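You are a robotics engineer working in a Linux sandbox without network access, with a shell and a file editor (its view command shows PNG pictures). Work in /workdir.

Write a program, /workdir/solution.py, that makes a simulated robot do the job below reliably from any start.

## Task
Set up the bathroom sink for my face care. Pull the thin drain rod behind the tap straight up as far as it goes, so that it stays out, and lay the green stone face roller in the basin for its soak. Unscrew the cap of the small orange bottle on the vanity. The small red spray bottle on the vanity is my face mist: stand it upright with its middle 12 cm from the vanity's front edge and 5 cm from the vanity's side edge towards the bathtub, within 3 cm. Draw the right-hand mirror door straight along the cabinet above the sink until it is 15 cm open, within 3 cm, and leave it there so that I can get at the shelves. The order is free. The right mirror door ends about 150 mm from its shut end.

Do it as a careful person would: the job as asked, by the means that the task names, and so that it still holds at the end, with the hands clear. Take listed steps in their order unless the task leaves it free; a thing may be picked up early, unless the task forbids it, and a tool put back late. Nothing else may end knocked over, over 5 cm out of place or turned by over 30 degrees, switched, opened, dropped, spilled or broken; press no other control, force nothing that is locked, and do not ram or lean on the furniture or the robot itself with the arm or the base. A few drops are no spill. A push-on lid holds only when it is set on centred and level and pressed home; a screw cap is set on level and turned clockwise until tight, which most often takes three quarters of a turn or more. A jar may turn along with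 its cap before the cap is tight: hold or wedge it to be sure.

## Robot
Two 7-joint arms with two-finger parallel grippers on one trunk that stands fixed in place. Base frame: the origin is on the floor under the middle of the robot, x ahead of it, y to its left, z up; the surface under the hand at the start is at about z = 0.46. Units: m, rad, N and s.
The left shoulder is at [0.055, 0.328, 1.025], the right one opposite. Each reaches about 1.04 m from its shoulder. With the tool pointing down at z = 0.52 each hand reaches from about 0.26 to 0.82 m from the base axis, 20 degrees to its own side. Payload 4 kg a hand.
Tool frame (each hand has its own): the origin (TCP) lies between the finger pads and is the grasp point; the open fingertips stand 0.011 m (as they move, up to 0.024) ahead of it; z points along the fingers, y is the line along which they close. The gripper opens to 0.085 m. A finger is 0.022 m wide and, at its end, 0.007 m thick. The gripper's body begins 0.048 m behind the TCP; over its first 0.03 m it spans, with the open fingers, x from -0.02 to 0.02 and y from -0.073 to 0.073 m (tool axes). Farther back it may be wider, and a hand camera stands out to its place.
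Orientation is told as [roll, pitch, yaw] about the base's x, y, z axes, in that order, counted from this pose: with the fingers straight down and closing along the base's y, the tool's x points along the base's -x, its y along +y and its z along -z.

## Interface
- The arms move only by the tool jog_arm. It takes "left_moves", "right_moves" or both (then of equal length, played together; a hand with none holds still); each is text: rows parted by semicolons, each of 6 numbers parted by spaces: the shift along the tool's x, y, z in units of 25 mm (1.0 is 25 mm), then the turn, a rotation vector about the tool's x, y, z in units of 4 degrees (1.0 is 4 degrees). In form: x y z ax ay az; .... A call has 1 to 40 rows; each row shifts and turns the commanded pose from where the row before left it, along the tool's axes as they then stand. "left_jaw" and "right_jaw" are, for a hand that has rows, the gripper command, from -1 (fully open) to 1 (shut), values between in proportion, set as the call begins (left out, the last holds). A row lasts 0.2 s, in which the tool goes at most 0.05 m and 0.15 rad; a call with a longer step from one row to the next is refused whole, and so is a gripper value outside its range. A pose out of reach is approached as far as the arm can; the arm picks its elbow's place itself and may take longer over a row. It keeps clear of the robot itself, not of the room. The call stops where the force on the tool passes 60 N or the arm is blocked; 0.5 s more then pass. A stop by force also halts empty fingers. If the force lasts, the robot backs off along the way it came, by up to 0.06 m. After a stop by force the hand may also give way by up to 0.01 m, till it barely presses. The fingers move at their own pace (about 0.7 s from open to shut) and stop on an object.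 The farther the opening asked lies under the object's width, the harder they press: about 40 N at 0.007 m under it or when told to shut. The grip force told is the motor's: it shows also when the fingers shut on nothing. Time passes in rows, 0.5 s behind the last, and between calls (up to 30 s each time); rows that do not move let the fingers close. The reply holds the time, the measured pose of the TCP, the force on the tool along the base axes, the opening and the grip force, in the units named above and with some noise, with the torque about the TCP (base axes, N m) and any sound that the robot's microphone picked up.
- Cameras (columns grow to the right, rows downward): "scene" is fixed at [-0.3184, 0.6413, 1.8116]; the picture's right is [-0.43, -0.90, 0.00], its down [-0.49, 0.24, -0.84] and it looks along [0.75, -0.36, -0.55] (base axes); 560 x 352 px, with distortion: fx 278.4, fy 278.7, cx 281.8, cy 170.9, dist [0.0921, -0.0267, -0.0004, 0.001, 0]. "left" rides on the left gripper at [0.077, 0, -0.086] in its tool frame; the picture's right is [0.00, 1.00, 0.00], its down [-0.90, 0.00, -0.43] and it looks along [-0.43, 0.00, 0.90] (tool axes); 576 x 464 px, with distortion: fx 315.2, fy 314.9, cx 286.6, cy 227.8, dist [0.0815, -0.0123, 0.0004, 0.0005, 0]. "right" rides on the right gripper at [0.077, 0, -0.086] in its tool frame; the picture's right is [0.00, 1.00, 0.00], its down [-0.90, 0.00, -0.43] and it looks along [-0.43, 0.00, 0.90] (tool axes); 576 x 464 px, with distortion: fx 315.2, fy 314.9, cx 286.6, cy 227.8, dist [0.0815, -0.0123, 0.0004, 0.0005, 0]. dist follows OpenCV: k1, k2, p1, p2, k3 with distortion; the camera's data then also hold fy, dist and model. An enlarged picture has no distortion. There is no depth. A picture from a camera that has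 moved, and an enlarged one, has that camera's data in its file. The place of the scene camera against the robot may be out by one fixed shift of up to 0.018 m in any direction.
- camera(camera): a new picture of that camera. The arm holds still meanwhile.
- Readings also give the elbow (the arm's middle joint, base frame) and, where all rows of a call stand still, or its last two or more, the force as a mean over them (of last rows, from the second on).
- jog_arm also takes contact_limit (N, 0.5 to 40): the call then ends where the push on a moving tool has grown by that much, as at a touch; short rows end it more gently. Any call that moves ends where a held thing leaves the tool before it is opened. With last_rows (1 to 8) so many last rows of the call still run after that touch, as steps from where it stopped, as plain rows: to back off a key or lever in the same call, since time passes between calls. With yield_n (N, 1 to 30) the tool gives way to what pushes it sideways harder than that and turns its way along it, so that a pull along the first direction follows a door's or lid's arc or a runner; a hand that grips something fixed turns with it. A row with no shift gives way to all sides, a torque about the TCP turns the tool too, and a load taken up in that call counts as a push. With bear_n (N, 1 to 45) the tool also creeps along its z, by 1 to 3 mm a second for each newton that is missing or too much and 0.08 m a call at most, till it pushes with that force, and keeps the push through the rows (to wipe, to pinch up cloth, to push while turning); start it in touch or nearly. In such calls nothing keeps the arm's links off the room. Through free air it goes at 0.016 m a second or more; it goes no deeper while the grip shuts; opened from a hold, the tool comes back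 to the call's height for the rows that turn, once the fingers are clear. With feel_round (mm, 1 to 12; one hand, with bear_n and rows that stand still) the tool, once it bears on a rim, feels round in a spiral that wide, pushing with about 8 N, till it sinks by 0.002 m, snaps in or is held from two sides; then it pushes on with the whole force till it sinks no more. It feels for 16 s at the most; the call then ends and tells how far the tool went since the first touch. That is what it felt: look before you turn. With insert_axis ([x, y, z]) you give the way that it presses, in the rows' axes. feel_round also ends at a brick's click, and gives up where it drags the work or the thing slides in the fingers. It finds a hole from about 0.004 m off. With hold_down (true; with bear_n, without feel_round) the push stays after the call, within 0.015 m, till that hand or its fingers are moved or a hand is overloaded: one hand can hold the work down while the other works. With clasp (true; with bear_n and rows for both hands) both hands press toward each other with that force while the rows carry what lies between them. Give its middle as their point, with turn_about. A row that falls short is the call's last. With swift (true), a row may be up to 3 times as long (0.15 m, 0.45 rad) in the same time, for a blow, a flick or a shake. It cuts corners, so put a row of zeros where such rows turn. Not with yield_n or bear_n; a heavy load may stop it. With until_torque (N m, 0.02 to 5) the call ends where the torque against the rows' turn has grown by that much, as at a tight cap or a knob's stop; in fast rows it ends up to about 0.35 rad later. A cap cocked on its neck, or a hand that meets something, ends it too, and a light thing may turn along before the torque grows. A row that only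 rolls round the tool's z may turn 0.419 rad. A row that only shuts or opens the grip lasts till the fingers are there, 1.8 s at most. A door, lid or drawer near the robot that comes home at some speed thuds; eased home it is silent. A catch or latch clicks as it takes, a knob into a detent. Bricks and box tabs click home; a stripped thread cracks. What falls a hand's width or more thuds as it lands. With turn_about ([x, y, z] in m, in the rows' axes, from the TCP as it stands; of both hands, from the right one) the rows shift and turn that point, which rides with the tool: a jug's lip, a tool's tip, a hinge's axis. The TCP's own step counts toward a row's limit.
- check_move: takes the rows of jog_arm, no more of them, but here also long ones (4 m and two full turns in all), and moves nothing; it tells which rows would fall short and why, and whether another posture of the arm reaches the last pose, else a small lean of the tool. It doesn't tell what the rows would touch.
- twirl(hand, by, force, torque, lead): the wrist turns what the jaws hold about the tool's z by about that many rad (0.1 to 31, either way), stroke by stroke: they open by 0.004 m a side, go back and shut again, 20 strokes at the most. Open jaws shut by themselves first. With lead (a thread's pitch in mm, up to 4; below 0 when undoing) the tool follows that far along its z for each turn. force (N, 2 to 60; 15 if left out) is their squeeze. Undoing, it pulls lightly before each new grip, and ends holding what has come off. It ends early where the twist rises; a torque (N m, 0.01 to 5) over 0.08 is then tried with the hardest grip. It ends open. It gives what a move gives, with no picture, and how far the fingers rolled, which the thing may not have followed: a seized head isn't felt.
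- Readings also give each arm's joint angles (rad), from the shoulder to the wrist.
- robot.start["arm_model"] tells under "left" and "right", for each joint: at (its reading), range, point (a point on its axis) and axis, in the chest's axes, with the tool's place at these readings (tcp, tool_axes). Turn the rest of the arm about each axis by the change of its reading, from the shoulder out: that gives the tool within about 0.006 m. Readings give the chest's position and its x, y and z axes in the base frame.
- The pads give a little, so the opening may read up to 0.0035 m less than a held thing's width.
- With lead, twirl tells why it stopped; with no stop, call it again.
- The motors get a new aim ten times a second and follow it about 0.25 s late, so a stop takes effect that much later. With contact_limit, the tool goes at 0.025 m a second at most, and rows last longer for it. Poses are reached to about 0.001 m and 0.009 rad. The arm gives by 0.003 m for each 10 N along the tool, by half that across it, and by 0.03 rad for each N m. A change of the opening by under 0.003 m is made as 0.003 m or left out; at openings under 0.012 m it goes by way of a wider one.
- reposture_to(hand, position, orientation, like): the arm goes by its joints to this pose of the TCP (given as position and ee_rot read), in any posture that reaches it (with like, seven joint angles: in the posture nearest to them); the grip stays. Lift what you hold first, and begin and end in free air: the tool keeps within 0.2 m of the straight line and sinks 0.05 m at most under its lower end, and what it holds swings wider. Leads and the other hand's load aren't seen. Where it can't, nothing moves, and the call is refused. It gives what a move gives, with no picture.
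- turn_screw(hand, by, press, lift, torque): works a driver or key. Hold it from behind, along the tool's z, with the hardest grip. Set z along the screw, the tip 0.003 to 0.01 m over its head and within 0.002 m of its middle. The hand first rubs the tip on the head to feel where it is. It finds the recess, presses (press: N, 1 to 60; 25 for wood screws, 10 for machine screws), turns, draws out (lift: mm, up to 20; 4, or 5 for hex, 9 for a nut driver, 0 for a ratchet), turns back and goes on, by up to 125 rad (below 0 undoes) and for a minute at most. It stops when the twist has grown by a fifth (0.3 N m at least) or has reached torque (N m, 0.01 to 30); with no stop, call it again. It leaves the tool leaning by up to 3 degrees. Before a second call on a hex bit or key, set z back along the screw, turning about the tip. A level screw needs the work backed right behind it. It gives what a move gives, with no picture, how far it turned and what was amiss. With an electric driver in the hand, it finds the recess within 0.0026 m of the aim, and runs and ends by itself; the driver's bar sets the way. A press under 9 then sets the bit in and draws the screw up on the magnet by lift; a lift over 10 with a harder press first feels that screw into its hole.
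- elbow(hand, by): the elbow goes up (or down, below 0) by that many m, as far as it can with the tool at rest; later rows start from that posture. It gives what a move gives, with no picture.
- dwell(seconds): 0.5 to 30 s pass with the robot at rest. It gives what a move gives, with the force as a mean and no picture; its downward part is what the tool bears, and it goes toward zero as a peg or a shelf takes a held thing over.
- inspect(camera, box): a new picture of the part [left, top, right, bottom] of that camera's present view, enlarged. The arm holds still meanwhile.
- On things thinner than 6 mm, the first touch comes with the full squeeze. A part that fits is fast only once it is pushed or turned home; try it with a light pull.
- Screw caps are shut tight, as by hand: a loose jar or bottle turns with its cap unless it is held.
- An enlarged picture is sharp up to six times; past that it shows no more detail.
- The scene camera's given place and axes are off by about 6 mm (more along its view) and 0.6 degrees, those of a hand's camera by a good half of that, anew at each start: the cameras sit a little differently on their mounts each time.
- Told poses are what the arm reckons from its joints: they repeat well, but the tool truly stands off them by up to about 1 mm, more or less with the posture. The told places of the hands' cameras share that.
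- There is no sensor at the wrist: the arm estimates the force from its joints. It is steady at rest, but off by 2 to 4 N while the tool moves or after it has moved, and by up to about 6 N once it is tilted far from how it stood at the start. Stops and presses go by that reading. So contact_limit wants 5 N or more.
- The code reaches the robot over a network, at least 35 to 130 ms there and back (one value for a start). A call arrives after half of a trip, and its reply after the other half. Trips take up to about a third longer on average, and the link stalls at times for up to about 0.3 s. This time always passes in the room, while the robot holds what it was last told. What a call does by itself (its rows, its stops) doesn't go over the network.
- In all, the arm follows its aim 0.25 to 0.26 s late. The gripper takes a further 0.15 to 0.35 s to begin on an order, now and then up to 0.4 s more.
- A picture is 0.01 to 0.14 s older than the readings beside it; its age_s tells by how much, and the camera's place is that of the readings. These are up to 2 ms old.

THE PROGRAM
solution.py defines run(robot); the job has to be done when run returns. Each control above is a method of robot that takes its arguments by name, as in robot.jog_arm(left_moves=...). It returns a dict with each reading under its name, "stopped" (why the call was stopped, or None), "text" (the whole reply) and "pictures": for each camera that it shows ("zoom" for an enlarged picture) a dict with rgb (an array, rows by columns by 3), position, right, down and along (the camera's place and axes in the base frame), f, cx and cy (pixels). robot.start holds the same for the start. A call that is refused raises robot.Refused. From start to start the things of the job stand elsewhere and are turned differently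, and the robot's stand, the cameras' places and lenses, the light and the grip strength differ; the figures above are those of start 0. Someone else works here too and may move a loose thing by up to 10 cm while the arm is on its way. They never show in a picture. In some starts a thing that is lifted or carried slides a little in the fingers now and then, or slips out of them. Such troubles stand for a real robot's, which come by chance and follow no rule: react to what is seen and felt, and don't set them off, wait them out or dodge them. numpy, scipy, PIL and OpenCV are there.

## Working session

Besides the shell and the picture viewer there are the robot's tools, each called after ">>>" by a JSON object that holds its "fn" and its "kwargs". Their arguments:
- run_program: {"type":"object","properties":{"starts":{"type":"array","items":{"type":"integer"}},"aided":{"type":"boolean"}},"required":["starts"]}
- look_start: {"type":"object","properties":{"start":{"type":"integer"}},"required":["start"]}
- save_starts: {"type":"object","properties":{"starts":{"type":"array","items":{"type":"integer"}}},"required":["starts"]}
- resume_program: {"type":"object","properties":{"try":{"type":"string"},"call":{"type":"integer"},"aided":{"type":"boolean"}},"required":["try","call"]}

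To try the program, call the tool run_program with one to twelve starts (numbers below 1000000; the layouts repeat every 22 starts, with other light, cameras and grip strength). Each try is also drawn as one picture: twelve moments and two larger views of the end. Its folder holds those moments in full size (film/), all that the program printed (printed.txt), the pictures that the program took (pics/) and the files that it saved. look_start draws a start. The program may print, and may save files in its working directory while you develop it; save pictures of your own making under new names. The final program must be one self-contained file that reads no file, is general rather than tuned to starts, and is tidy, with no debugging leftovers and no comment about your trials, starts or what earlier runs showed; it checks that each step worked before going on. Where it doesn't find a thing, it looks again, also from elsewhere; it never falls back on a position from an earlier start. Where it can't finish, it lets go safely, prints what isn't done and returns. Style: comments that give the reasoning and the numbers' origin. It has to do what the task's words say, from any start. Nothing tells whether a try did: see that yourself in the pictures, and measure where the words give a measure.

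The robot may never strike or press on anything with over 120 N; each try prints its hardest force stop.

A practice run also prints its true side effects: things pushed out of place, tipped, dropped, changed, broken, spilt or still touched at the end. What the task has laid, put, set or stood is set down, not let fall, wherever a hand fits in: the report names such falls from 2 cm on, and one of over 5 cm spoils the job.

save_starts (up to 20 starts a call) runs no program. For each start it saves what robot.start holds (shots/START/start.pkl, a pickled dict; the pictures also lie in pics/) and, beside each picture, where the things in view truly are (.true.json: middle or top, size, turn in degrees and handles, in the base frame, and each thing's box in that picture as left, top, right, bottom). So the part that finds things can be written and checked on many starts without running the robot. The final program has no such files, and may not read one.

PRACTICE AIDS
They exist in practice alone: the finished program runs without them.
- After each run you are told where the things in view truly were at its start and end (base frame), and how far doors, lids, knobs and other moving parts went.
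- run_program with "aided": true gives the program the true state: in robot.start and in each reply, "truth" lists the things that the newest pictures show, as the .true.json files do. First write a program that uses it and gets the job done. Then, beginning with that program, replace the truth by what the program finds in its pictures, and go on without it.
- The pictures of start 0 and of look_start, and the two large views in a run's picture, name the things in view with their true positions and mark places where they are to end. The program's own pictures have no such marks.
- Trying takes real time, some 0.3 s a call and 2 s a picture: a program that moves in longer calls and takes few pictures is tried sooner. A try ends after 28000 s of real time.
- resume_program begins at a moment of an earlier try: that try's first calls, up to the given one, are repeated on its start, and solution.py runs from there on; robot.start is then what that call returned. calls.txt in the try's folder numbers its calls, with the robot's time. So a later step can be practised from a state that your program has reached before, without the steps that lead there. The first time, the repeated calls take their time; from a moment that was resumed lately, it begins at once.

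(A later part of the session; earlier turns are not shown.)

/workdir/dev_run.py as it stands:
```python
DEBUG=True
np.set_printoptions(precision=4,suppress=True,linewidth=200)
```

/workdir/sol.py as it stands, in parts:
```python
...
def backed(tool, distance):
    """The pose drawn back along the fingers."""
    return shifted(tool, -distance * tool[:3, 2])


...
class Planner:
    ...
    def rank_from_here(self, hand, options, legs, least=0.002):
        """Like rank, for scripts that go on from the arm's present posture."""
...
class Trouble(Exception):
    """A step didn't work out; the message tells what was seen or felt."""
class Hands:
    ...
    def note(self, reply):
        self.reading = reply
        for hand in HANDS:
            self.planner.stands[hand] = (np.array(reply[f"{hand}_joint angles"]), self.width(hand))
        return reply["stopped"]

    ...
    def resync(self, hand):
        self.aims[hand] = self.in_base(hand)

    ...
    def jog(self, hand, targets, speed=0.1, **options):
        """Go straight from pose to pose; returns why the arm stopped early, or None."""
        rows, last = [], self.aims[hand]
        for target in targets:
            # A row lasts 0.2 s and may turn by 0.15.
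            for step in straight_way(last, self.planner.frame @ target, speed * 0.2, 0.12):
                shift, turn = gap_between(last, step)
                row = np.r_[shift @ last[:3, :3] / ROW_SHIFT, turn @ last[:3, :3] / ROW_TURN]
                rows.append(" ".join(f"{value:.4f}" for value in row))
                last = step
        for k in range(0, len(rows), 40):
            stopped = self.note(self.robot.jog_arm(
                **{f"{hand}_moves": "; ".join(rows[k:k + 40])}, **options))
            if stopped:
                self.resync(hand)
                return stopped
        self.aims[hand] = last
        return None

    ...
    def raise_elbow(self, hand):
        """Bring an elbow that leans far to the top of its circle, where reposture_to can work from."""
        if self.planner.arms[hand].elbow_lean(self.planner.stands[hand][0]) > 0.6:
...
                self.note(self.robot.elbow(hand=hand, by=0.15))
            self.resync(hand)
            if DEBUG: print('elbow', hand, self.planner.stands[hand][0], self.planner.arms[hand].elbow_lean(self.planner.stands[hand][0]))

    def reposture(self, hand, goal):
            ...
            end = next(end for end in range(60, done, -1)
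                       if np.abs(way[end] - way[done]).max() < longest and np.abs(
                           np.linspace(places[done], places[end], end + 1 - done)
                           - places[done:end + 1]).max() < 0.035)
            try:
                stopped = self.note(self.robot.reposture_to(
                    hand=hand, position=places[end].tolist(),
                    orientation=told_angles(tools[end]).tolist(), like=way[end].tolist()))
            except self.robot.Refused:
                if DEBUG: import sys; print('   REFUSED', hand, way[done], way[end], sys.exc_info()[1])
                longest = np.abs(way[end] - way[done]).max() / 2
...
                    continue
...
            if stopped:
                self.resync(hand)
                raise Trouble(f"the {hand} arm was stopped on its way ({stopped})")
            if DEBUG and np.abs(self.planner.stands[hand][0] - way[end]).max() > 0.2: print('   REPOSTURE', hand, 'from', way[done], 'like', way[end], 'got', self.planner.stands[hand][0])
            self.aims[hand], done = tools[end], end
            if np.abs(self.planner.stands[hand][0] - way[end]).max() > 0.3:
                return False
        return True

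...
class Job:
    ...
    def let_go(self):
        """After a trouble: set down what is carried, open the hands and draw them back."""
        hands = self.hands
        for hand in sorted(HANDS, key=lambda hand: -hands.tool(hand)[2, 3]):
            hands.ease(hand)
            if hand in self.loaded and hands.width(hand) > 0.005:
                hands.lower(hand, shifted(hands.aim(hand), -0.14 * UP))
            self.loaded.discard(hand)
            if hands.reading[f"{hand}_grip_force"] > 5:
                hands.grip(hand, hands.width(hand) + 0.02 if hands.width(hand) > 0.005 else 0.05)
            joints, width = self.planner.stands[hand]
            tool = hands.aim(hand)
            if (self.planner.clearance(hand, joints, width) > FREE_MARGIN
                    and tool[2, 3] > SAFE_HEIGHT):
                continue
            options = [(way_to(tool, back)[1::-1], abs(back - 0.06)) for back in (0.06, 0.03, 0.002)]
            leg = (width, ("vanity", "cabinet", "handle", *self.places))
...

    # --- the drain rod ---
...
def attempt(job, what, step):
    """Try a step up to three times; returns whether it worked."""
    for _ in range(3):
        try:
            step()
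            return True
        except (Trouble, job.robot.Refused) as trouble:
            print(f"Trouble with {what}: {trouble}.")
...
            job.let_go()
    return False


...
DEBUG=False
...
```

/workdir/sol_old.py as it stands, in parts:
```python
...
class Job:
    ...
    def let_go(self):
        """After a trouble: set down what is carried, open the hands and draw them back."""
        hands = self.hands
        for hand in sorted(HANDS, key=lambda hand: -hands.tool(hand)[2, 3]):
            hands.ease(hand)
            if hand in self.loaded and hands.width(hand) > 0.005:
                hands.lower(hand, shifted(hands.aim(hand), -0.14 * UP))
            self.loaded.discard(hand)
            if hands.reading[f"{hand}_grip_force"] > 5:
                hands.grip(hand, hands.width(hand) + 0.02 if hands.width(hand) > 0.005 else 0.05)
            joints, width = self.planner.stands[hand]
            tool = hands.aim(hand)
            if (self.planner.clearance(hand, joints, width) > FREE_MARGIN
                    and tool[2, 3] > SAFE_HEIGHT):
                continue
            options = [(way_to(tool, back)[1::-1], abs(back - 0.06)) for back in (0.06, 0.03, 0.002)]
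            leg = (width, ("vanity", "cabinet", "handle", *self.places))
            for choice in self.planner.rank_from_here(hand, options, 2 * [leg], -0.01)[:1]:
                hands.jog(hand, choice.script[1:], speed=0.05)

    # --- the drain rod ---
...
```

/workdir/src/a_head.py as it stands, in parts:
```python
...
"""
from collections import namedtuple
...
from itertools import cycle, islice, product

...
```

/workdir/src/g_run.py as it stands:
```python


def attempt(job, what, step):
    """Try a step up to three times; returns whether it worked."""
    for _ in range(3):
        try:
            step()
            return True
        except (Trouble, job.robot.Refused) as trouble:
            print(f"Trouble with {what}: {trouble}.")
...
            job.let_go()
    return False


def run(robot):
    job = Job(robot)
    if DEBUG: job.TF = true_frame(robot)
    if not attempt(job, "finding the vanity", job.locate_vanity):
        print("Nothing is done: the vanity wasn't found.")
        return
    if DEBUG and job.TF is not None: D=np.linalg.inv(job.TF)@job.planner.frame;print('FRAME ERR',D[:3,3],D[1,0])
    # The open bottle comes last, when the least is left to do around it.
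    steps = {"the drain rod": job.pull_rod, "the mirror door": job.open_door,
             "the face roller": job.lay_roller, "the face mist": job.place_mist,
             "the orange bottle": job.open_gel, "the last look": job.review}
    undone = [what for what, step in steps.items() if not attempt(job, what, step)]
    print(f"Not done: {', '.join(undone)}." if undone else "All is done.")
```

>>> {"fn": "resume_program", "kwargs": {"try": "029_start14", "call": 342, "aided": true}}

```text
start 14: the program ran to its end; ended at 748 s after 1 calls; force stops 0; side effects: none; picture: runs/030_start14/film.png
truly, at the start (base frame, m): jade face roller middle [0.145, -0.641, 0.838], turned 4.0 degrees; bathroom sink top [0.408, -0.646, 0.706], turned -45.0 degrees; right mirror door middle [0.478, -0.805, 1.505], slid to 0.0 (shut 0.0, open 0.27); travel shower gel middle [0.199, -0.796, 0.869], turned -31.0 degrees; face mist bottle middle [0.644, -0.482, 0.87], turned -115.0 degrees; vanity far corner top [0.513, -0.364, 0.829], turned -45.0 degrees; hand soap pump middle [0.631, -0.557, 0.997], slid to -0.0 (shut 0.0, open 0.014); face mist spray button middle [0.644, -0.482, 0.919], slid to -0.0 (shut 0.0, open 0.005); body lotion pump middle [0.717, -0.553, 1.047], slid to -0.0 (shut 0.0, open 0.014); hand soap bottle middle [0.641, -0.556, 0.899], turned -85.0 degrees
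truly, at the end (base frame, m): jade face roller middle [0.397, -0.63, 0.718], turned 45.0 degrees; bathroom sink top [0.408, -0.646, 0.706], turned -45.0 degrees; right mirror door middle [0.584, -0.699, 1.505], slid to 0.1499 (shut 0.0, open 0.27); travel shower gel middle [0.131, -0.641, 0.869], turned -37.0 degrees; face mist bottle middle [0.516, -0.369, 0.87], turned -117.0 degrees; vanity far corner top [0.513, -0.364, 0.829], turned -45.0 degrees; travel shower gel cap middle [0.131, -0.641, 0.91], turned 167.0 degrees; sink stopper middle [0.421, -0.658, 0.705], slid to 0.006 (shut 0.0, open 0.006); water spray bottle middle [0.353, -0.928, 0.917], turned -120.0 degrees; curling iron cord middle [0.242, -0.942, 0.719]; beard wash pump middle [0.43, -0.889, 0.997], slid to -0.0 (shut 0.0, open 0.014); cold sink handle middle [0.493, -0.799, 0.888], turned to 0.0 degrees (shut 0.0, open 70.0); beard wash bottle middle [0.433, -0.896, 0.899], turned -155.0 degrees; hair dryer cord middle [0.149, -1.038, 0.927]
truly, parts that move: right mirror door slides from 0 (shut) to 270 (open) mm: 0 at the start, 0 to 149.9 on the way, 149.9 at the end; hand soap pump slides from 0 (shut) to 14 (open) mm: -0 at the start, -0 to -0 on the way, -0 at the end; face mist spray button slides from 0 (shut) to 5 (open) mm: -0 at the start, -0 to -0 on the way, -0 at the end; body lotion pump slides from 0 (shut) to 14 (open) mm: -0 at the start, -0 to -0 on the way, -0 at the end; beard wash pump slides from 0 (shut) to 14 (open) mm: -0 at the start, -0 to -0 on the way, -0 at the end; cold sink handle turns from 0 (shut) to 70 (open) degrees: 0 at the start, 0 to 0 on the way, 0 at the end; hot sink handle turns from 0 (shut) to 70 (open) degrees: 0 at the start, 0 to 0 on the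 way, 0 at the end; day cream tube flip cap turns from 0 (shut) to 150 (open) degrees: -0 at the start, -0 to -0 on the way, -0 at the end
['stopped', 'text', 'clock', 'left_position', 'left_ee_rot', 'left_force', 'left_mean force', 'left_torque', 'left_grip_width', 'left_grip_force', 'left_joint angles', 'left_elbow', 'right_position', 'right_ee_rot', 'right_force', 'right_mean force', 'right_torque', 'right_grip_width', 'right_grip_force', 'right_joint angles', 'right_elbow', "left joints allow a turn about the tool's z of", 'chest position', 'chest axes', 'stops so far', 'truth', 'pictures', 'arm_model']
left [1.396, 1.204, 0.173, 0.888, -2.042, 0.59, 2.079] [0.1398, -0.6059, 0.9376] [0.033, 1.3, 1.345] [0.1341, -0.0561, 1.1742]
right [-2.026, 1.431, -2.215, 2.07, 1.098, 2.054, 3.061] [0.1308, -0.6375, 0.9273] [-0.004, 0.01, 0.127] [-0.137, -0.6971, 1.089]
ok [1.398, 1.161, 0.178, 0.887, -1.972, 0.578, 1.997]
```

```bash
cd /workdir
python3 - <<'E'
p='src/e_move.py';s=open(p).read()
old=s[s.index("            except self.robot.Refused:\n"):s.index("            if stopped:\n                self.resync(hand)\n                raise Trouble(f\"the {hand} arm was stopped")]
new='''            except self.robot.Refused:
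                if DEBUG: import sys; print('   REFUSED', hand, way[done], way[end], sys.exc_info()[1])
                longest = np.abs(way[end] - way[done]).max() / 2
                if longest > 0.15:
                    continue
                # On so short a piece the tool's straight line is as good as the joints'.
                longest = 1.3
                stopped = self.jog(hand, [np.linalg.inv(self.planner.frame) @ tools[end]])
'''
s=s.replace(old,new)
open(p,'w').write(s)
p='src/f_job.py';s=open(p).read()
old='''            for choice in self.planner.rank_from_here(hand, options, 2 * [leg], -0.01)[:1]:
                hands.jog(hand, choice.script[1:], speed=0.05)
'''
new='''            choices = self.planner.rank_from_here(hand, options, 2 * [leg], -0.01)
            # If no way is known to be clear, the one that the hand came by is the best bet.
            hands.jog(hand, choices[0].script[1:] if choices else [backed(tool, 0.05)], contact_limit=15)
'''
assert old in s
s=s.replace(old,new)
open(p,'w').write(s)
p='src/g_run.py';s=open(p).read()
s=s.replace('''            print(f"Trouble with {what}: {trouble}.")
        job.let_go()
''','''            print(f"Trouble with {what}: {trouble}.")
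        with suppress(job.robot.Refused):
            job.let_go()
''')
open(p,'w').write(s)
p='src/a_head.py';s=open(p).read()
s=s.replace("from collections import namedtuple\n","from collections import namedtuple\nfrom contextlib import suppress\n")
open(p,'w').write(s)
p='src/e_move.py';s=open(p).read()
s=s.replace('''            self.note(self.robot.elbow(hand=hand, by=0.15))
''','''            with suppress(self.robot.Refused):
                self.note(self.robot.elbow(hand=hand, by=0.15))
''')
open(p,'w').write(s)
E
sed -n '/def reposture/,/def travel/p' src/e_move.py; sh build.sh; cat sol.py dev_run.py > solution.py; python3 -c "import solution"
```

```text
    def reposture(self, hand, goal):
        """Go straight in joint space; returns whether the arm kept to that way."""
        start = self.planner.stands[hand][0]
        way = np.linspace(start, goal, 61)
        tools = self.planner.frame @ self.planner.arms[hand].forward(way)[0]
        places, done, longest = tools[:, :3, 3], 0, 1.3
        while done < 60:
            # In pieces, since reposture_to keeps the tool near the straight line.
            end = next(end for end in range(60, done, -1)
                       if np.abs(way[end] - way[done]).max() < longest and np.abs(
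                           np.linspace(places[done], places[end], end + 1 - done)
                           - places[done:end + 1]).max() < 0.035)
            try:
                stopped = self.note(self.robot.reposture_to(
                    hand=hand, position=places[end].tolist(),
                    orientation=told_angles(tools[end]).tolist(), like=way[end].tolist()))
            except self.robot.Refused:
                if DEBUG: import sys; print('   REFUSED', hand, way[done], way[end], sys.exc_info()[1])
                longest = np.abs(way[end] - way[done]).max() / 2
                if longest > 0.15:
                    continue
                # On so short a piece the tool's straight line is as good as the joints'.
                longest = 1.3
                stopped = self.jog(hand, [np.linalg.inv(self.planner.frame) @ tools[end]])
            if stopped:
                self.resync(hand)
                raise Trouble(f"the {hand} arm was stopped on its way ({stopped})")
            if DEBUG and np.abs(self.planner.stands[hand][0] - way[end]).max() > 0.2: print('   REPOSTURE', hand, 'from', way[done], 'like', way[end], 'got', self.planner.stands[hand][0])
            self.aims[hand], done = tools[end], end
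            if np.abs(self.planner.stands[hand][0] - way[end]).max() > 0.3:
                return False
        return True

    def travel(self, choices, width):
```

>>> {"fn": "run_program", "kwargs": {"starts": [6,2,14], "aided": true}}

```text
start 6: the program ran to its end; ended at 578 s after 367 calls; force stops 0; side effects: none; picture: runs/031_start6/film.png
truly, at the start (base frame, m): jade face roller middle [0.596, 0.224, 0.838], turned 135.0 degrees; bathroom sink top [0.575, 0.479, 0.706], turned 45.0 degrees; right mirror door middle [0.734, 0.549, 1.505], slid to 0.0 (shut 0.0, open 0.27); travel shower gel middle [0.677, 0.25, 0.869], turned -77.0 degrees; face mist bottle middle [0.411, 0.715, 0.87], turned -25.0 degrees; vanity far corner top [0.293, 0.583, 0.829], turned 45.0 degrees; shower curtain middle [0.269, 0.918, 1.027], its own corners [[0.141, 0.832, 0.2], [0.402, 1.036, 0.193], [0.341, 1.069, 1.85], [0.17, 0.898, 1.85]], 4% lying open; face mist spray button middle [0.411, 0.715, 0.919], slid to -0.0 (shut 0.0, open 0.005); hand soap pump middle [0.486, 0.702, 0.997], slid to -0.0 (shut 0.0, open 0.014); body lotion pump middle [0.482, 0.788, 1.047], slid to -0.0 (shut 0.0, open 0.014); hand soap bottle middle [0.485, 0.711, 0.899], turned 5.0 degrees; body lotion bottle middle [0.486, 0.793, 0.924], turned -40.0 degrees
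truly, at the end (base frame, m): pop-up drain rod middle [0.708, 0.63, 0.899], slid to 0.02 (shut 0.0, open 0.02); jade face roller middle [0.566, 0.466, 0.718], turned 135.0 degrees; bathroom sink top [0.575, 0.479, 0.706], turned 45.0 degrees; right mirror door middle [0.628, 0.654, 1.505], slid to 0.1495 (shut 0.0, open 0.27); travel shower gel middle [0.677, 0.247, 0.869], turned -66.0 degrees; face mist bottle middle [0.298, 0.587, 0.87], turned -25.0 degrees; vanity far corner top [0.293, 0.583, 0.829], turned 45.0 degrees; travel sun lotion middle [0.753, 0.604, 1.365], turned -37.0 degrees; travel shampoo middle [0.784, 0.569, 1.365], turned -54.0 degrees; hand soap pump middle [0.486, 0.702, 0.997], slid to -0.0 (shut 0.0, open 0.014); travel sun lotion cap middle [0.753, 0.604, 1.403], turned -37.0 degrees; beard wash pump middle [0.819, 0.501, 0.997], slid to -0.0 (shut 0.0, open 0.014); travel shampoo cap middle [0.784, 0.569, 1.403], turned -54.0 degrees; hair dryer plug middle [0.884, 0.523, 1.156], turned -45.0 degrees; water spray trigger middle [0.84, 0.395, 0.96], turned to -0.0 degrees (shut 0.0, open 22.0); curling iron plug middle [0.886, 0.525, 1.07], turned -45.0 degrees
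truly, parts that move: right mirror door slides from 0 (shut) to 270 (open) mm: 0 at the start, 0 to 149.5 on the way, 149.5 at the end; face mist spray button slides from 0 (shut) to 5 (open) mm: -0 at the start, -0 to -0 on the way, -0 at the end; hand soap pump slides from 0 (shut) to 14 (open) mm: -0 at the start, -0 to -0 on the way, -0 at the end; body lotion pump slides from 0 (shut) to 14 (open) mm: -0 at the start, -0 to -0 on the way, -0 at the end; hot sink handle turns from 0 (shut) to 70 (open) degrees: 0 at the start, 0 to 0 on the way, 0 at the end; cold sink handle turns from 0 (shut) to 70 (open) degrees: 0 at the start, 0 to 0 on the way, 0 at the end; beard wash pump slides from 0 (shut) to 14 (open) mm: -0 at the start, -0 to -0 on the way, -0 at the end; water spray trigger turns from 0 (shut) to 22 (open) degrees: -0 at the start, -0 to -0 on the way, -0 at the end
ifted 0.0003 [-0.0942 -0.2342  0.9271] [ 0.4923 -1.9099 -1.    ] [1.5564 0.5635 2.6   ] 0.0228 0.0304
take cap left 0.0228 [ 0.7781  0.2111 -2.1   ] [ 0.0039 -0.001  -1.    ] [ 0.9684 -0.2495  0.004 ]
  lifted 0.0 [-0.0937 -0.2343  0.9273] [-2.8302 -1.2689 -0.1   ] [3.5363 0.5608 3.5   ] 0.0228 0.0304
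take cap left 0.0224 [-0.0718 -0.7777 -2.4   ] [ 0.0061  0.0036 -1.    ] [ 0.9684 -0.2495  0.005 ]
  lifted 0.0 [-0.094  -0.2353  0.9273] [-1.1296  1.2743  0.6   ] [1.8398 0.9874 3.6   ] 0.0224 0.0304
take cap left 0.0232 [-0.4966 -1.2014 -0.8   ] [ 0.0012  0.0048 -1.    ] [ 0.9698 -0.2437  0.    ]
  lifted 0.0 [-0.0942 -0.2344  0.9277] [ 0.5653 -0.2836  0.6   ] [ 2.191  -0.7808  4.3   ] 0.0232 0.0304
take cap left 0.0228 [-0.4254 -0.8479 -3.7   ] [ 0.0051  0.0039 -1.    ] [ 0.9703 -0.2418  0.004 ]
  lifted 0.0 [-0.0938 -0.2358  0.9277] [-1.3417  1.3454  2.8   ] [ 3.6056 -0.4999  5.    ] 0.0228 0.0304
rim 0.0095 0.0228 [-0.094  -0.2346  0.9345] [0.497  1.4842 7.3   ]
  pressed 0.0224 [-0.0928 -0.2345  0.9236] [-1.4113  2.1233 15.4   ] 0.0049
  turned 0.0224 [-0.094  -0.2347  0.9235] [-2.3273  4.458  15.    ] [(-67.0, 0), (84.0, 0)]
take cap left 0.0228 [-0.3521  1.0611  0.7   ] [ 0.0065  0.0056 -1.    ] [ 0.9703 -0.2418  0.005 ]
  lifted -0.0001 [-0.094  -0.2358  0.9239] [-3.5318  2.6919  4.    ] [ 5.0172 -2.3404 -4.3   ] 0.0228 0.0304
Trouble with the orange bottle: the left hand ended 8 mm off its aim (None).
work spot [-0.092  -0.2335  0.829 ]
   seen gel [-0.093 -0.235  0.829] err mm [2.6 0.3] t 497.6
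   seen gel [-0.0945 -0.236   0.829 ] err mm [ 1.1 -0.7] t 500.1
take gel bottle right 0.0304 [1.6972 0.1391 3.1   ] [ 0.6876  0.6852 -0.2404] [0.1694 0.1706 0.9707]
   seen gel [-0.0945 -0.2355  0.829 ] err mm [ 1.1 -0.2] t 510.3
rim 0.0095 0.0228 [-0.0948 -0.2351  0.9366] [-0.9152  2.9004 -1.8   ]
  pressed 0.0228 [-0.0949 -0.2349  0.9366] [-2.7512  4.7414 12.    ] 0.0105
  pressed 0.0228 [-0.0949 -0.2349  0.9364] [-3.7384  6.7227 18.6   ] 0.0156
  pressed 0.0228 [-0.0942 -0.235   0.9305] [-4.3055  5.7335 21.    ] 0.017
  turned 0.0224 [-0.0955 -0.2351  0.9232] [-0.7752  1.9103 10.    ] [(-65.0, 0), (159.0, 0)]
take cap left 0.0224 [ 0.7071 -0.001  -0.3   ] [ 0.0019 -0.0005 -1.    ] [ 0.9661 -0.2582  0.002 ]
  lifted 0.0051 [-0.0951 -0.2351  0.9323] [ 0.989  -0.7085 -2.5   ] [1.2755 1.9781 2.9   ] 0.0224 0.0304
set down True [ 0.0003 -0.0008  0.0027] [ 0.141 -0.283  0.2  ] 0.0224
   seen mist [-0.1215  0.2735  0.829 ] err mm [1.  0.3] t 575.3
All is done.

start 2: the program ran to its end; ended at 595 s after 346 calls; force stops 0; side effects: none; picture: runs/031_start2/film.png
truly, at the start (base frame, m): pop-up drain rod middle [0.746, 0.445, 0.879], slid to -0.0 (shut 0.0, open 0.02); jade face roller middle [0.381, 0.261, 0.838], turned -80.0 degrees; bathroom sink top [0.545, 0.432, 0.706], turned 0.0 degrees; right mirror door middle [0.707, 0.369, 1.505], slid to 0.0 (shut 0.0, open 0.27); travel shower gel middle [0.463, 0.16, 0.869], turned -40.0 degrees; face mist bottle middle [0.596, 0.715, 0.87], turned -70.0 degrees; vanity far corner top [0.42, 0.705, 0.829], turned 0.0 degrees; hair dryer switch middle [0.627, -0.343, 1.021], slid to 0.0 (shut 0.0, open 0.018); travel shower gel cap middle [0.463, 0.16, 0.907], turned -40.0 degrees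; air freshener can middle [0.626, -0.268, 1.305], turned -89.0 degrees; hair dryer middle [0.638, -0.386, 1.005], turned -90.0 degrees; body lotion bottle middle [0.647, -0.441, 1.293], turned -80.0 degrees; mousse can middle [0.627, -0.201, 1.3], turned -101.0 degrees; fuchsia lipstick cap middle [0.635, -0.1, 1.02], turned 0.0 degrees; water spray trigger middle [0.673, 0.185, 0.96], turned to -0.0 degrees (shut 0.0, open 22.0); beard wash pump middle [0.733, 0.275, 0.997], slid to -0.0 (shut 0.0, open 0.014)
truly, at the end (base frame, m): pop-up drain rod middle [0.746, 0.445, 0.899], slid to 0.02 (shut 0.0, open 0.02); jade face roller middle [0.527, 0.43, 0.718], turned -90.0 degrees; bathroom sink top [0.545, 0.432, 0.706], turned 0.0 degrees; right mirror door middle [0.707, 0.518, 1.505], slid to 0.149 (shut 0.0, open 0.27); travel shower gel middle [0.462, 0.159, 0.869], turned -23.0 degrees; face mist bottle middle [0.427, 0.703, 0.87], turned -71.0 degrees; vanity far corner top [0.42, 0.705, 0.829], turned 0.0 degrees; hair dryer switch middle [0.627, -0.343, 1.021], slid to 0.0 (shut 0.0, open 0.018); air freshener can middle [0.626, -0.268, 1.305], turned -89.0 degrees; hair dryer middle [0.638, -0.386, 1.005], turned -90.0 degrees; body lotion bottle middle [0.647, -0.441, 1.293], turned -80.0 degrees; mousse can middle [0.627, -0.201, 1.3], turned -101.0 degrees; beard wash pump middle [0.733, 0.275, 0.997], slid to -0.0 (shut 0.0, open 0.014); hand soap pump middle [0.64, 0.653, 0.997], slid to -0.0 (shut 0.0, open 0.014); hair dryer plug middle [0.795, 0.245, 1.156], turned -90.0 degrees; air freshener can middle [0.696, -0.205, 1.305], turned -98.0 degrees
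truly, parts that move: pop-up drain rod slides from 0 (shut) to 20 (open) mm: -0 at the start, -0 to 20 on the way, 20 at the end; right mirror door slides from 0 (shut) to 270 (open) mm: 0 at the start, 0 to 149 on the way, 149 at the end; hair dryer switch slides from 0 (shut) to 18 (open) mm: 0 at the start, 0 to 0 on the way, 0 at the end; water spray trigger turns from 0 (shut) to 22 (open) degrees: -0 at the start, -0 to -0 on the way, -0 at the end; beard wash pump slides from 0 (shut) to 14 (open) mm: -0 at the start, -0 to -0 on the way, -0 at the end; hand soap pump slides from 0 (shut) to 14 (open) mm: -0 at the start, -0 to -0 on the way, -0 at the end; body lotion pump slides from 0 (shut) to 14 (open) mm: -0 at the start, -0 to -0 on the way, -0 at the end; face mist spray button slides from 0 (shut) to 5 (open) mm: -0 at the start, -0 to -0 on the way, -0 at the end
0.8049  0.7   ] [-0.0017 -0.001  -1.    ] [ 0.5056 -0.8628  0.    ]
  lifted 0.0003 [-0.0821 -0.2714  0.9268] [-2.6959 -1.4078  0.8   ] [ 0.6052 -1.7983  0.2   ] 0.0224 0.0304
take cap left 0.0228 [ 1.1038 -1.2968 -0.2   ] [ 0.0041 -0.0011 -1.    ] [ 0.5004 -0.8658  0.003 ]
  lifted 0.0001 [-0.0819 -0.2709  0.9262] [-2.4011  0.393   2.6   ] [ 1.3093 -3.1962  0.    ] 0.0228 0.0304
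take cap left 0.0224 [-2.0927 -2.5061  0.3   ] [ 0.0017  0.001  -1.    ] [ 0.5039 -0.8638  0.    ]
  lifted 0.0001 [-0.0816 -0.2714  0.9262] [-5.4    -0.0157  3.8   ] [ 2.0116 -3.9942 -0.3   ] 0.0224 0.0304
take cap left 0.0228 [-4.5933 -2.3133  0.5   ] [ 0.0007  0.0027 -1.    ] [ 0.5056 -0.8628 -0.002 ]
  lifted 0.0 [-0.0813 -0.2717  0.9274] [-4.2982 -0.6125  2.5   ] [ 1.7075 -2.5951 -0.1   ] 0.0228 0.0304
take cap left 0.0228 [-1.5988 -0.4046 -1.5   ] [ 0.0033  0.0043 -1.    ] [ 0.5056 -0.8628 -0.002 ]
  lifted 0.0 [-0.0801 -0.2712  0.9273] [-4.5997 -0.1133  3.7   ] [ 1.4096 -3.2959  1.7   ] 0.0228 0.0304
take cap left 0.0224 [-2.3925 -2.6069  1.8   ] [-0.0008  0.0053 -1.    ] [ 0.5073 -0.8617 -0.005 ]
  lifted 0.0 [-0.0796 -0.2723  0.9276] [-5.8084  2.8832  7.5   ] [ 2.6104 -3.5924 -0.4   ] 0.0224 0.0304
Trouble with the orange bottle: the left hand ended 8 mm off its aim (None).
work spot [-0.082  -0.2715  0.829 ]
mount right [ 0.0037 -0.0051 -0.0191 -0.0002  0.0007 -0.0006] 0.7428571428571429
   seen gel [-0.0805 -0.271   0.829 ] err mm [ 3.6 -0.5] t 511.9
mount right [-0.0002 -0.0011 -0.0009  0.0003 -0.0001  0.0008] 0.75
   seen gel [-0.082  -0.2715  0.829 ] err mm [ 2.1 -1. ] t 514.6
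take gel bottle right 0.03 [-1.3869 -4.504  -0.3   ] [ 0.9712  0.0012 -0.2385] [0.2385 0.0025 0.9711]
   seen gel [-0.0845 -0.272   0.829 ] err mm [-0.4 -0.5] t 526.4
rim 0.0095 0.0228 [-0.0833 -0.2719  0.9365] [-2.1014  0.4939  1.1   ]
  pressed 0.0228 [-0.0831 -0.2722  0.9364] [-6.3072  2.4817 20.3   ] 0.0104
  pressed 0.0228 [-0.0829 -0.2725  0.9364] [-8.711   3.7748 29.6   ] 0.0158
  pressed 0.0228 [-0.0829 -0.2726  0.9364] [-8.909   3.0742 31.1   ] 0.0166
  turned 0.0228 [-0.0828 -0.2724  0.9361] [-6.6066  2.2809 30.4   ] [(-23.0, 0), (-69.0, 0)]
take cap left 0.0224 [0.0971 1.0003 1.3   ] [ 0.0007  0.0027 -1.    ] [ 0.5022 -0.8648 -0.002 ]
  lifted 0.0046 [-0.0838 -0.2717  0.9314] [0.5974 0.9017 0.9   ] [-1.6916 -2.9049 -1.4   ] 0.0224 0.03
set down True [ 0.     -0.0001  0.0029] [-0.193  -2.4006  3.5   ] 0.0224
   seen mist [-0.12    0.2735  0.829 ] err mm [0.7 1.1] t 592.5
All is done.

start 14: the program ran to its end; ended at 647 s after 420 calls; force stops 0; side effects: none; picture: runs/031_start14/film.png
truly, at the start (base frame, m): jade face roller middle [0.145, -0.641, 0.838], turned 4.0 degrees; bathroom sink top [0.408, -0.646, 0.706], turned -45.0 degrees; right mirror door middle [0.478, -0.805, 1.505], slid to 0.0 (shut 0.0, open 0.27); travel shower gel middle [0.199, -0.796, 0.869], turned -31.0 degrees; face mist bottle middle [0.644, -0.482, 0.87], turned -115.0 degrees; vanity far corner top [0.513, -0.364, 0.829], turned -45.0 degrees; hand soap pump middle [0.631, -0.557, 0.997], slid to -0.0 (shut 0.0, open 0.014); face mist spray button middle [0.644, -0.482, 0.919], slid to -0.0 (shut 0.0, open 0.005); body lotion pump middle [0.717, -0.553, 1.047], slid to -0.0 (shut 0.0, open 0.014); hand soap bottle middle [0.641,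 -0.556, 0.899], turned -85.0 degrees
truly, at the end (base frame, m): pop-up drain rod middle [0.559, -0.779, 0.899], slid to 0.02 (shut 0.0, open 0.02); jade face roller middle [0.398, -0.632, 0.718], turned 45.0 degrees; bathroom sink top [0.408, -0.646, 0.706], turned -45.0 degrees; right mirror door middle [0.583, -0.699, 1.505], slid to 0.149 (shut 0.0, open 0.27); travel shower gel middle [0.187, -0.8, 0.869], turned -41.0 degrees; face mist bottle middle [0.519, -0.37, 0.87], turned -116.0 degrees; vanity far corner top [0.513, -0.364, 0.829], turned -45.0 degrees; hand soap pump middle [0.631, -0.557, 0.997], slid to -0.0 (shut 0.0, open 0.014); travel hair mask middle [0.57, -0.786, 1.365], turned -124.0 degrees; travel sun lotion middle [0.534, -0.823, 1.365], turned -127.0 degrees; travel shampoo middle [0.498, -0.855, 1.365], turned -144.0 degrees; travel hair mask cap middle [0.57, -0.786, 1.403], turned -124.0 degrees; travel sun lotion cap middle [0.534, -0.823, 1.403], turned -127.0 degrees; travel shampoo cap middle [0.498, -0.855, 1.403], turned -144.0 degrees; face mist spray button middle [0.519, -0.37, 0.919], slid to -0.0 (shut 0.0, open 0.005); beard wash pump middle [0.43, -0.889, 0.997], slid to -0.0 (shut 0.0, open 0.014)
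truly, parts that move: right mirror door slides from 0 (shut) to 270 (open) mm: 0 at the start, 0 to 149 on the way, 149 at the end; hand soap pump slides from 0 (shut) to 14 (open) mm: -0 at the start, -0 to -0 on the way, -0 at the end; face mist spray button slides from 0 (shut) to 5 (open) mm: -0 at the start, -0 to -0 on the way, -0 at the end; body lotion pump slides from 0 (shut) to 14 (open) mm: -0 at the start, -0 to -0 on the way, -0 at the end; beard wash pump slides from 0 (shut) to 14 (open) mm: -0 at the start, -0 to -0 on the way, -0 at the end; cold sink handle turns from 0 (shut) to 70 (open) degrees: 0 at the start, 0 to 0 on the way, 0 at the end; hot sink handle turns from 0 (shut) to 70 (open) degrees: 0 at the start, 0 to 0 on the way, 0 at the end; pop-up drain rod slides from 0 (shut) to 20 (open) mm: -0 at the start, -0 to 20 on the way, 20 at the end
08
take cap right 0.0228 [-0.353  -0.3541  0.5   ] [ 0.  0. -1.] [-0.4958 -0.8684  0.    ]
  lifted 0.0 [-0.1984 -0.1902  0.9274] [-2.4724 -1.489   3.4   ] [ 1.205  -1.7658 -1.3   ] 0.0228 0.0308
take cap right 0.0224 [-1.3455  1.1999 -0.3   ] [-0.002   0.0046 -1.    ] [-0.4923 -0.8704 -0.003 ]
  lifted 0.0 [-0.1989 -0.1904  0.9273] [-3.3955  0.8429  5.4   ] [ 2.6208 -2.7534 -0.7   ] 0.0224 0.0308
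rim 0.0095 0.0224 [-0.1978 -0.1913  0.934 ] [-6.2265  2.3939 19.2   ]
  pressed 0.022 [-0.198  -0.1922  0.923 ] [-8.8438  3.026  31.5   ] 0.0047
  turned 0.022 [-0.1971 -0.1903  0.9225] [-6.4415  4.1613 28.5   ] [(-36.0, 0), (95.0, 0)]
take cap right 0.0224 [-3.8901  0.63    0.6   ] [-0.0029  0.0051 -1.    ] [-0.4906 -0.8714 -0.003 ]
  lifted -0.0002 [-0.1974 -0.1886  0.9231] [-5.514  -0.8576  8.9   ] [ 4.179  -4.3065 -3.3   ] 0.0224 0.0304
Trouble with the orange bottle: the right hand ended 9 mm off its aim (None).
work spot [-0.1995 -0.1905  0.829 ]
   seen gel [-0.197  -0.1945  0.829 ] err mm [ 2.4 -3.8] t 531.9
   seen gel [-0.198 -0.193  0.829] err mm [ 1.4 -2.3] t 534.4
take gel bottle left 0.0304 [ 0.2842 -0.8481 -1.8   ] [ 0.4829 -0.8412 -0.2433] [ 0.1216 -0.2108  0.9699]
   seen gel [-0.2005 -0.1905  0.829 ] err mm [-0.3  0.9] t 545.4
rim 0.0095 0.0224 [-0.1995 -0.1916  0.9368] [-3.2527 -0.0054  0.7   ]
  pressed 0.0224 [-0.1997 -0.1917  0.9366] [-7.2181  3.3822 26.8   ] 0.0103
  pressed 0.0224 [-0.1997 -0.1919  0.9366] [-7.643   3.8058 29.4   ] 0.0118
  pressed 0.0224 [-0.1997 -0.192   0.9364] [-8.068   4.2293 31.2   ] 0.0122
  turned 0.0224 [-0.199  -0.1916  0.9356] [-7.571   3.0281 27.6   ] [(-38.0, 0), (-89.0, 0)]
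take cap right 0.0224 [-1.4163  1.2705  0.3   ] [-0.0033  0.0042 -1.    ] [-0.5001 -0.8659 -0.002 ]
  lifted 0.0047 [-0.1994 -0.1906  0.9317] [-0.6372  0.4939  0.3   ] [-0.7015 -3.3953 -1.5   ] 0.0224 0.0304
set down True [0.0006 0.0002 0.0025] [-0.424  -0.1421  1.3   ] 0.0224
   seen gel [-0.1995 -0.192   0.829 ] err mm [-0.1 -1.3] t 617.5
   seen gel [-0.1925 -0.1795  0.829 ] err mm [ 7.  11.1] t 619.2
   seen gel [-0.1925 -0.1795  0.829 ] err mm [ 7.  11.1] t 623.1
   seen gel [-0.193  -0.1805  0.829 ] err mm [ 6.5 10.1] t 624.9
take gel bottle right 0.0323 [-1.9093  0.0676  0.3   ] [ 0.3208  0.5569 -0.7661] [-0.3845 -0.6627 -0.6427]
set down True [0.0005 0.0005 0.0064] [-2.0477 -1.7711 -0.1   ] 0.0319
   seen gel [-0.042 -0.257  0.829] err mm [6.  8.4] t 637.7
   seen mist [-0.119  0.273  0.829] err mm [-0.8 -0.3] t 644.6
All is done.
```

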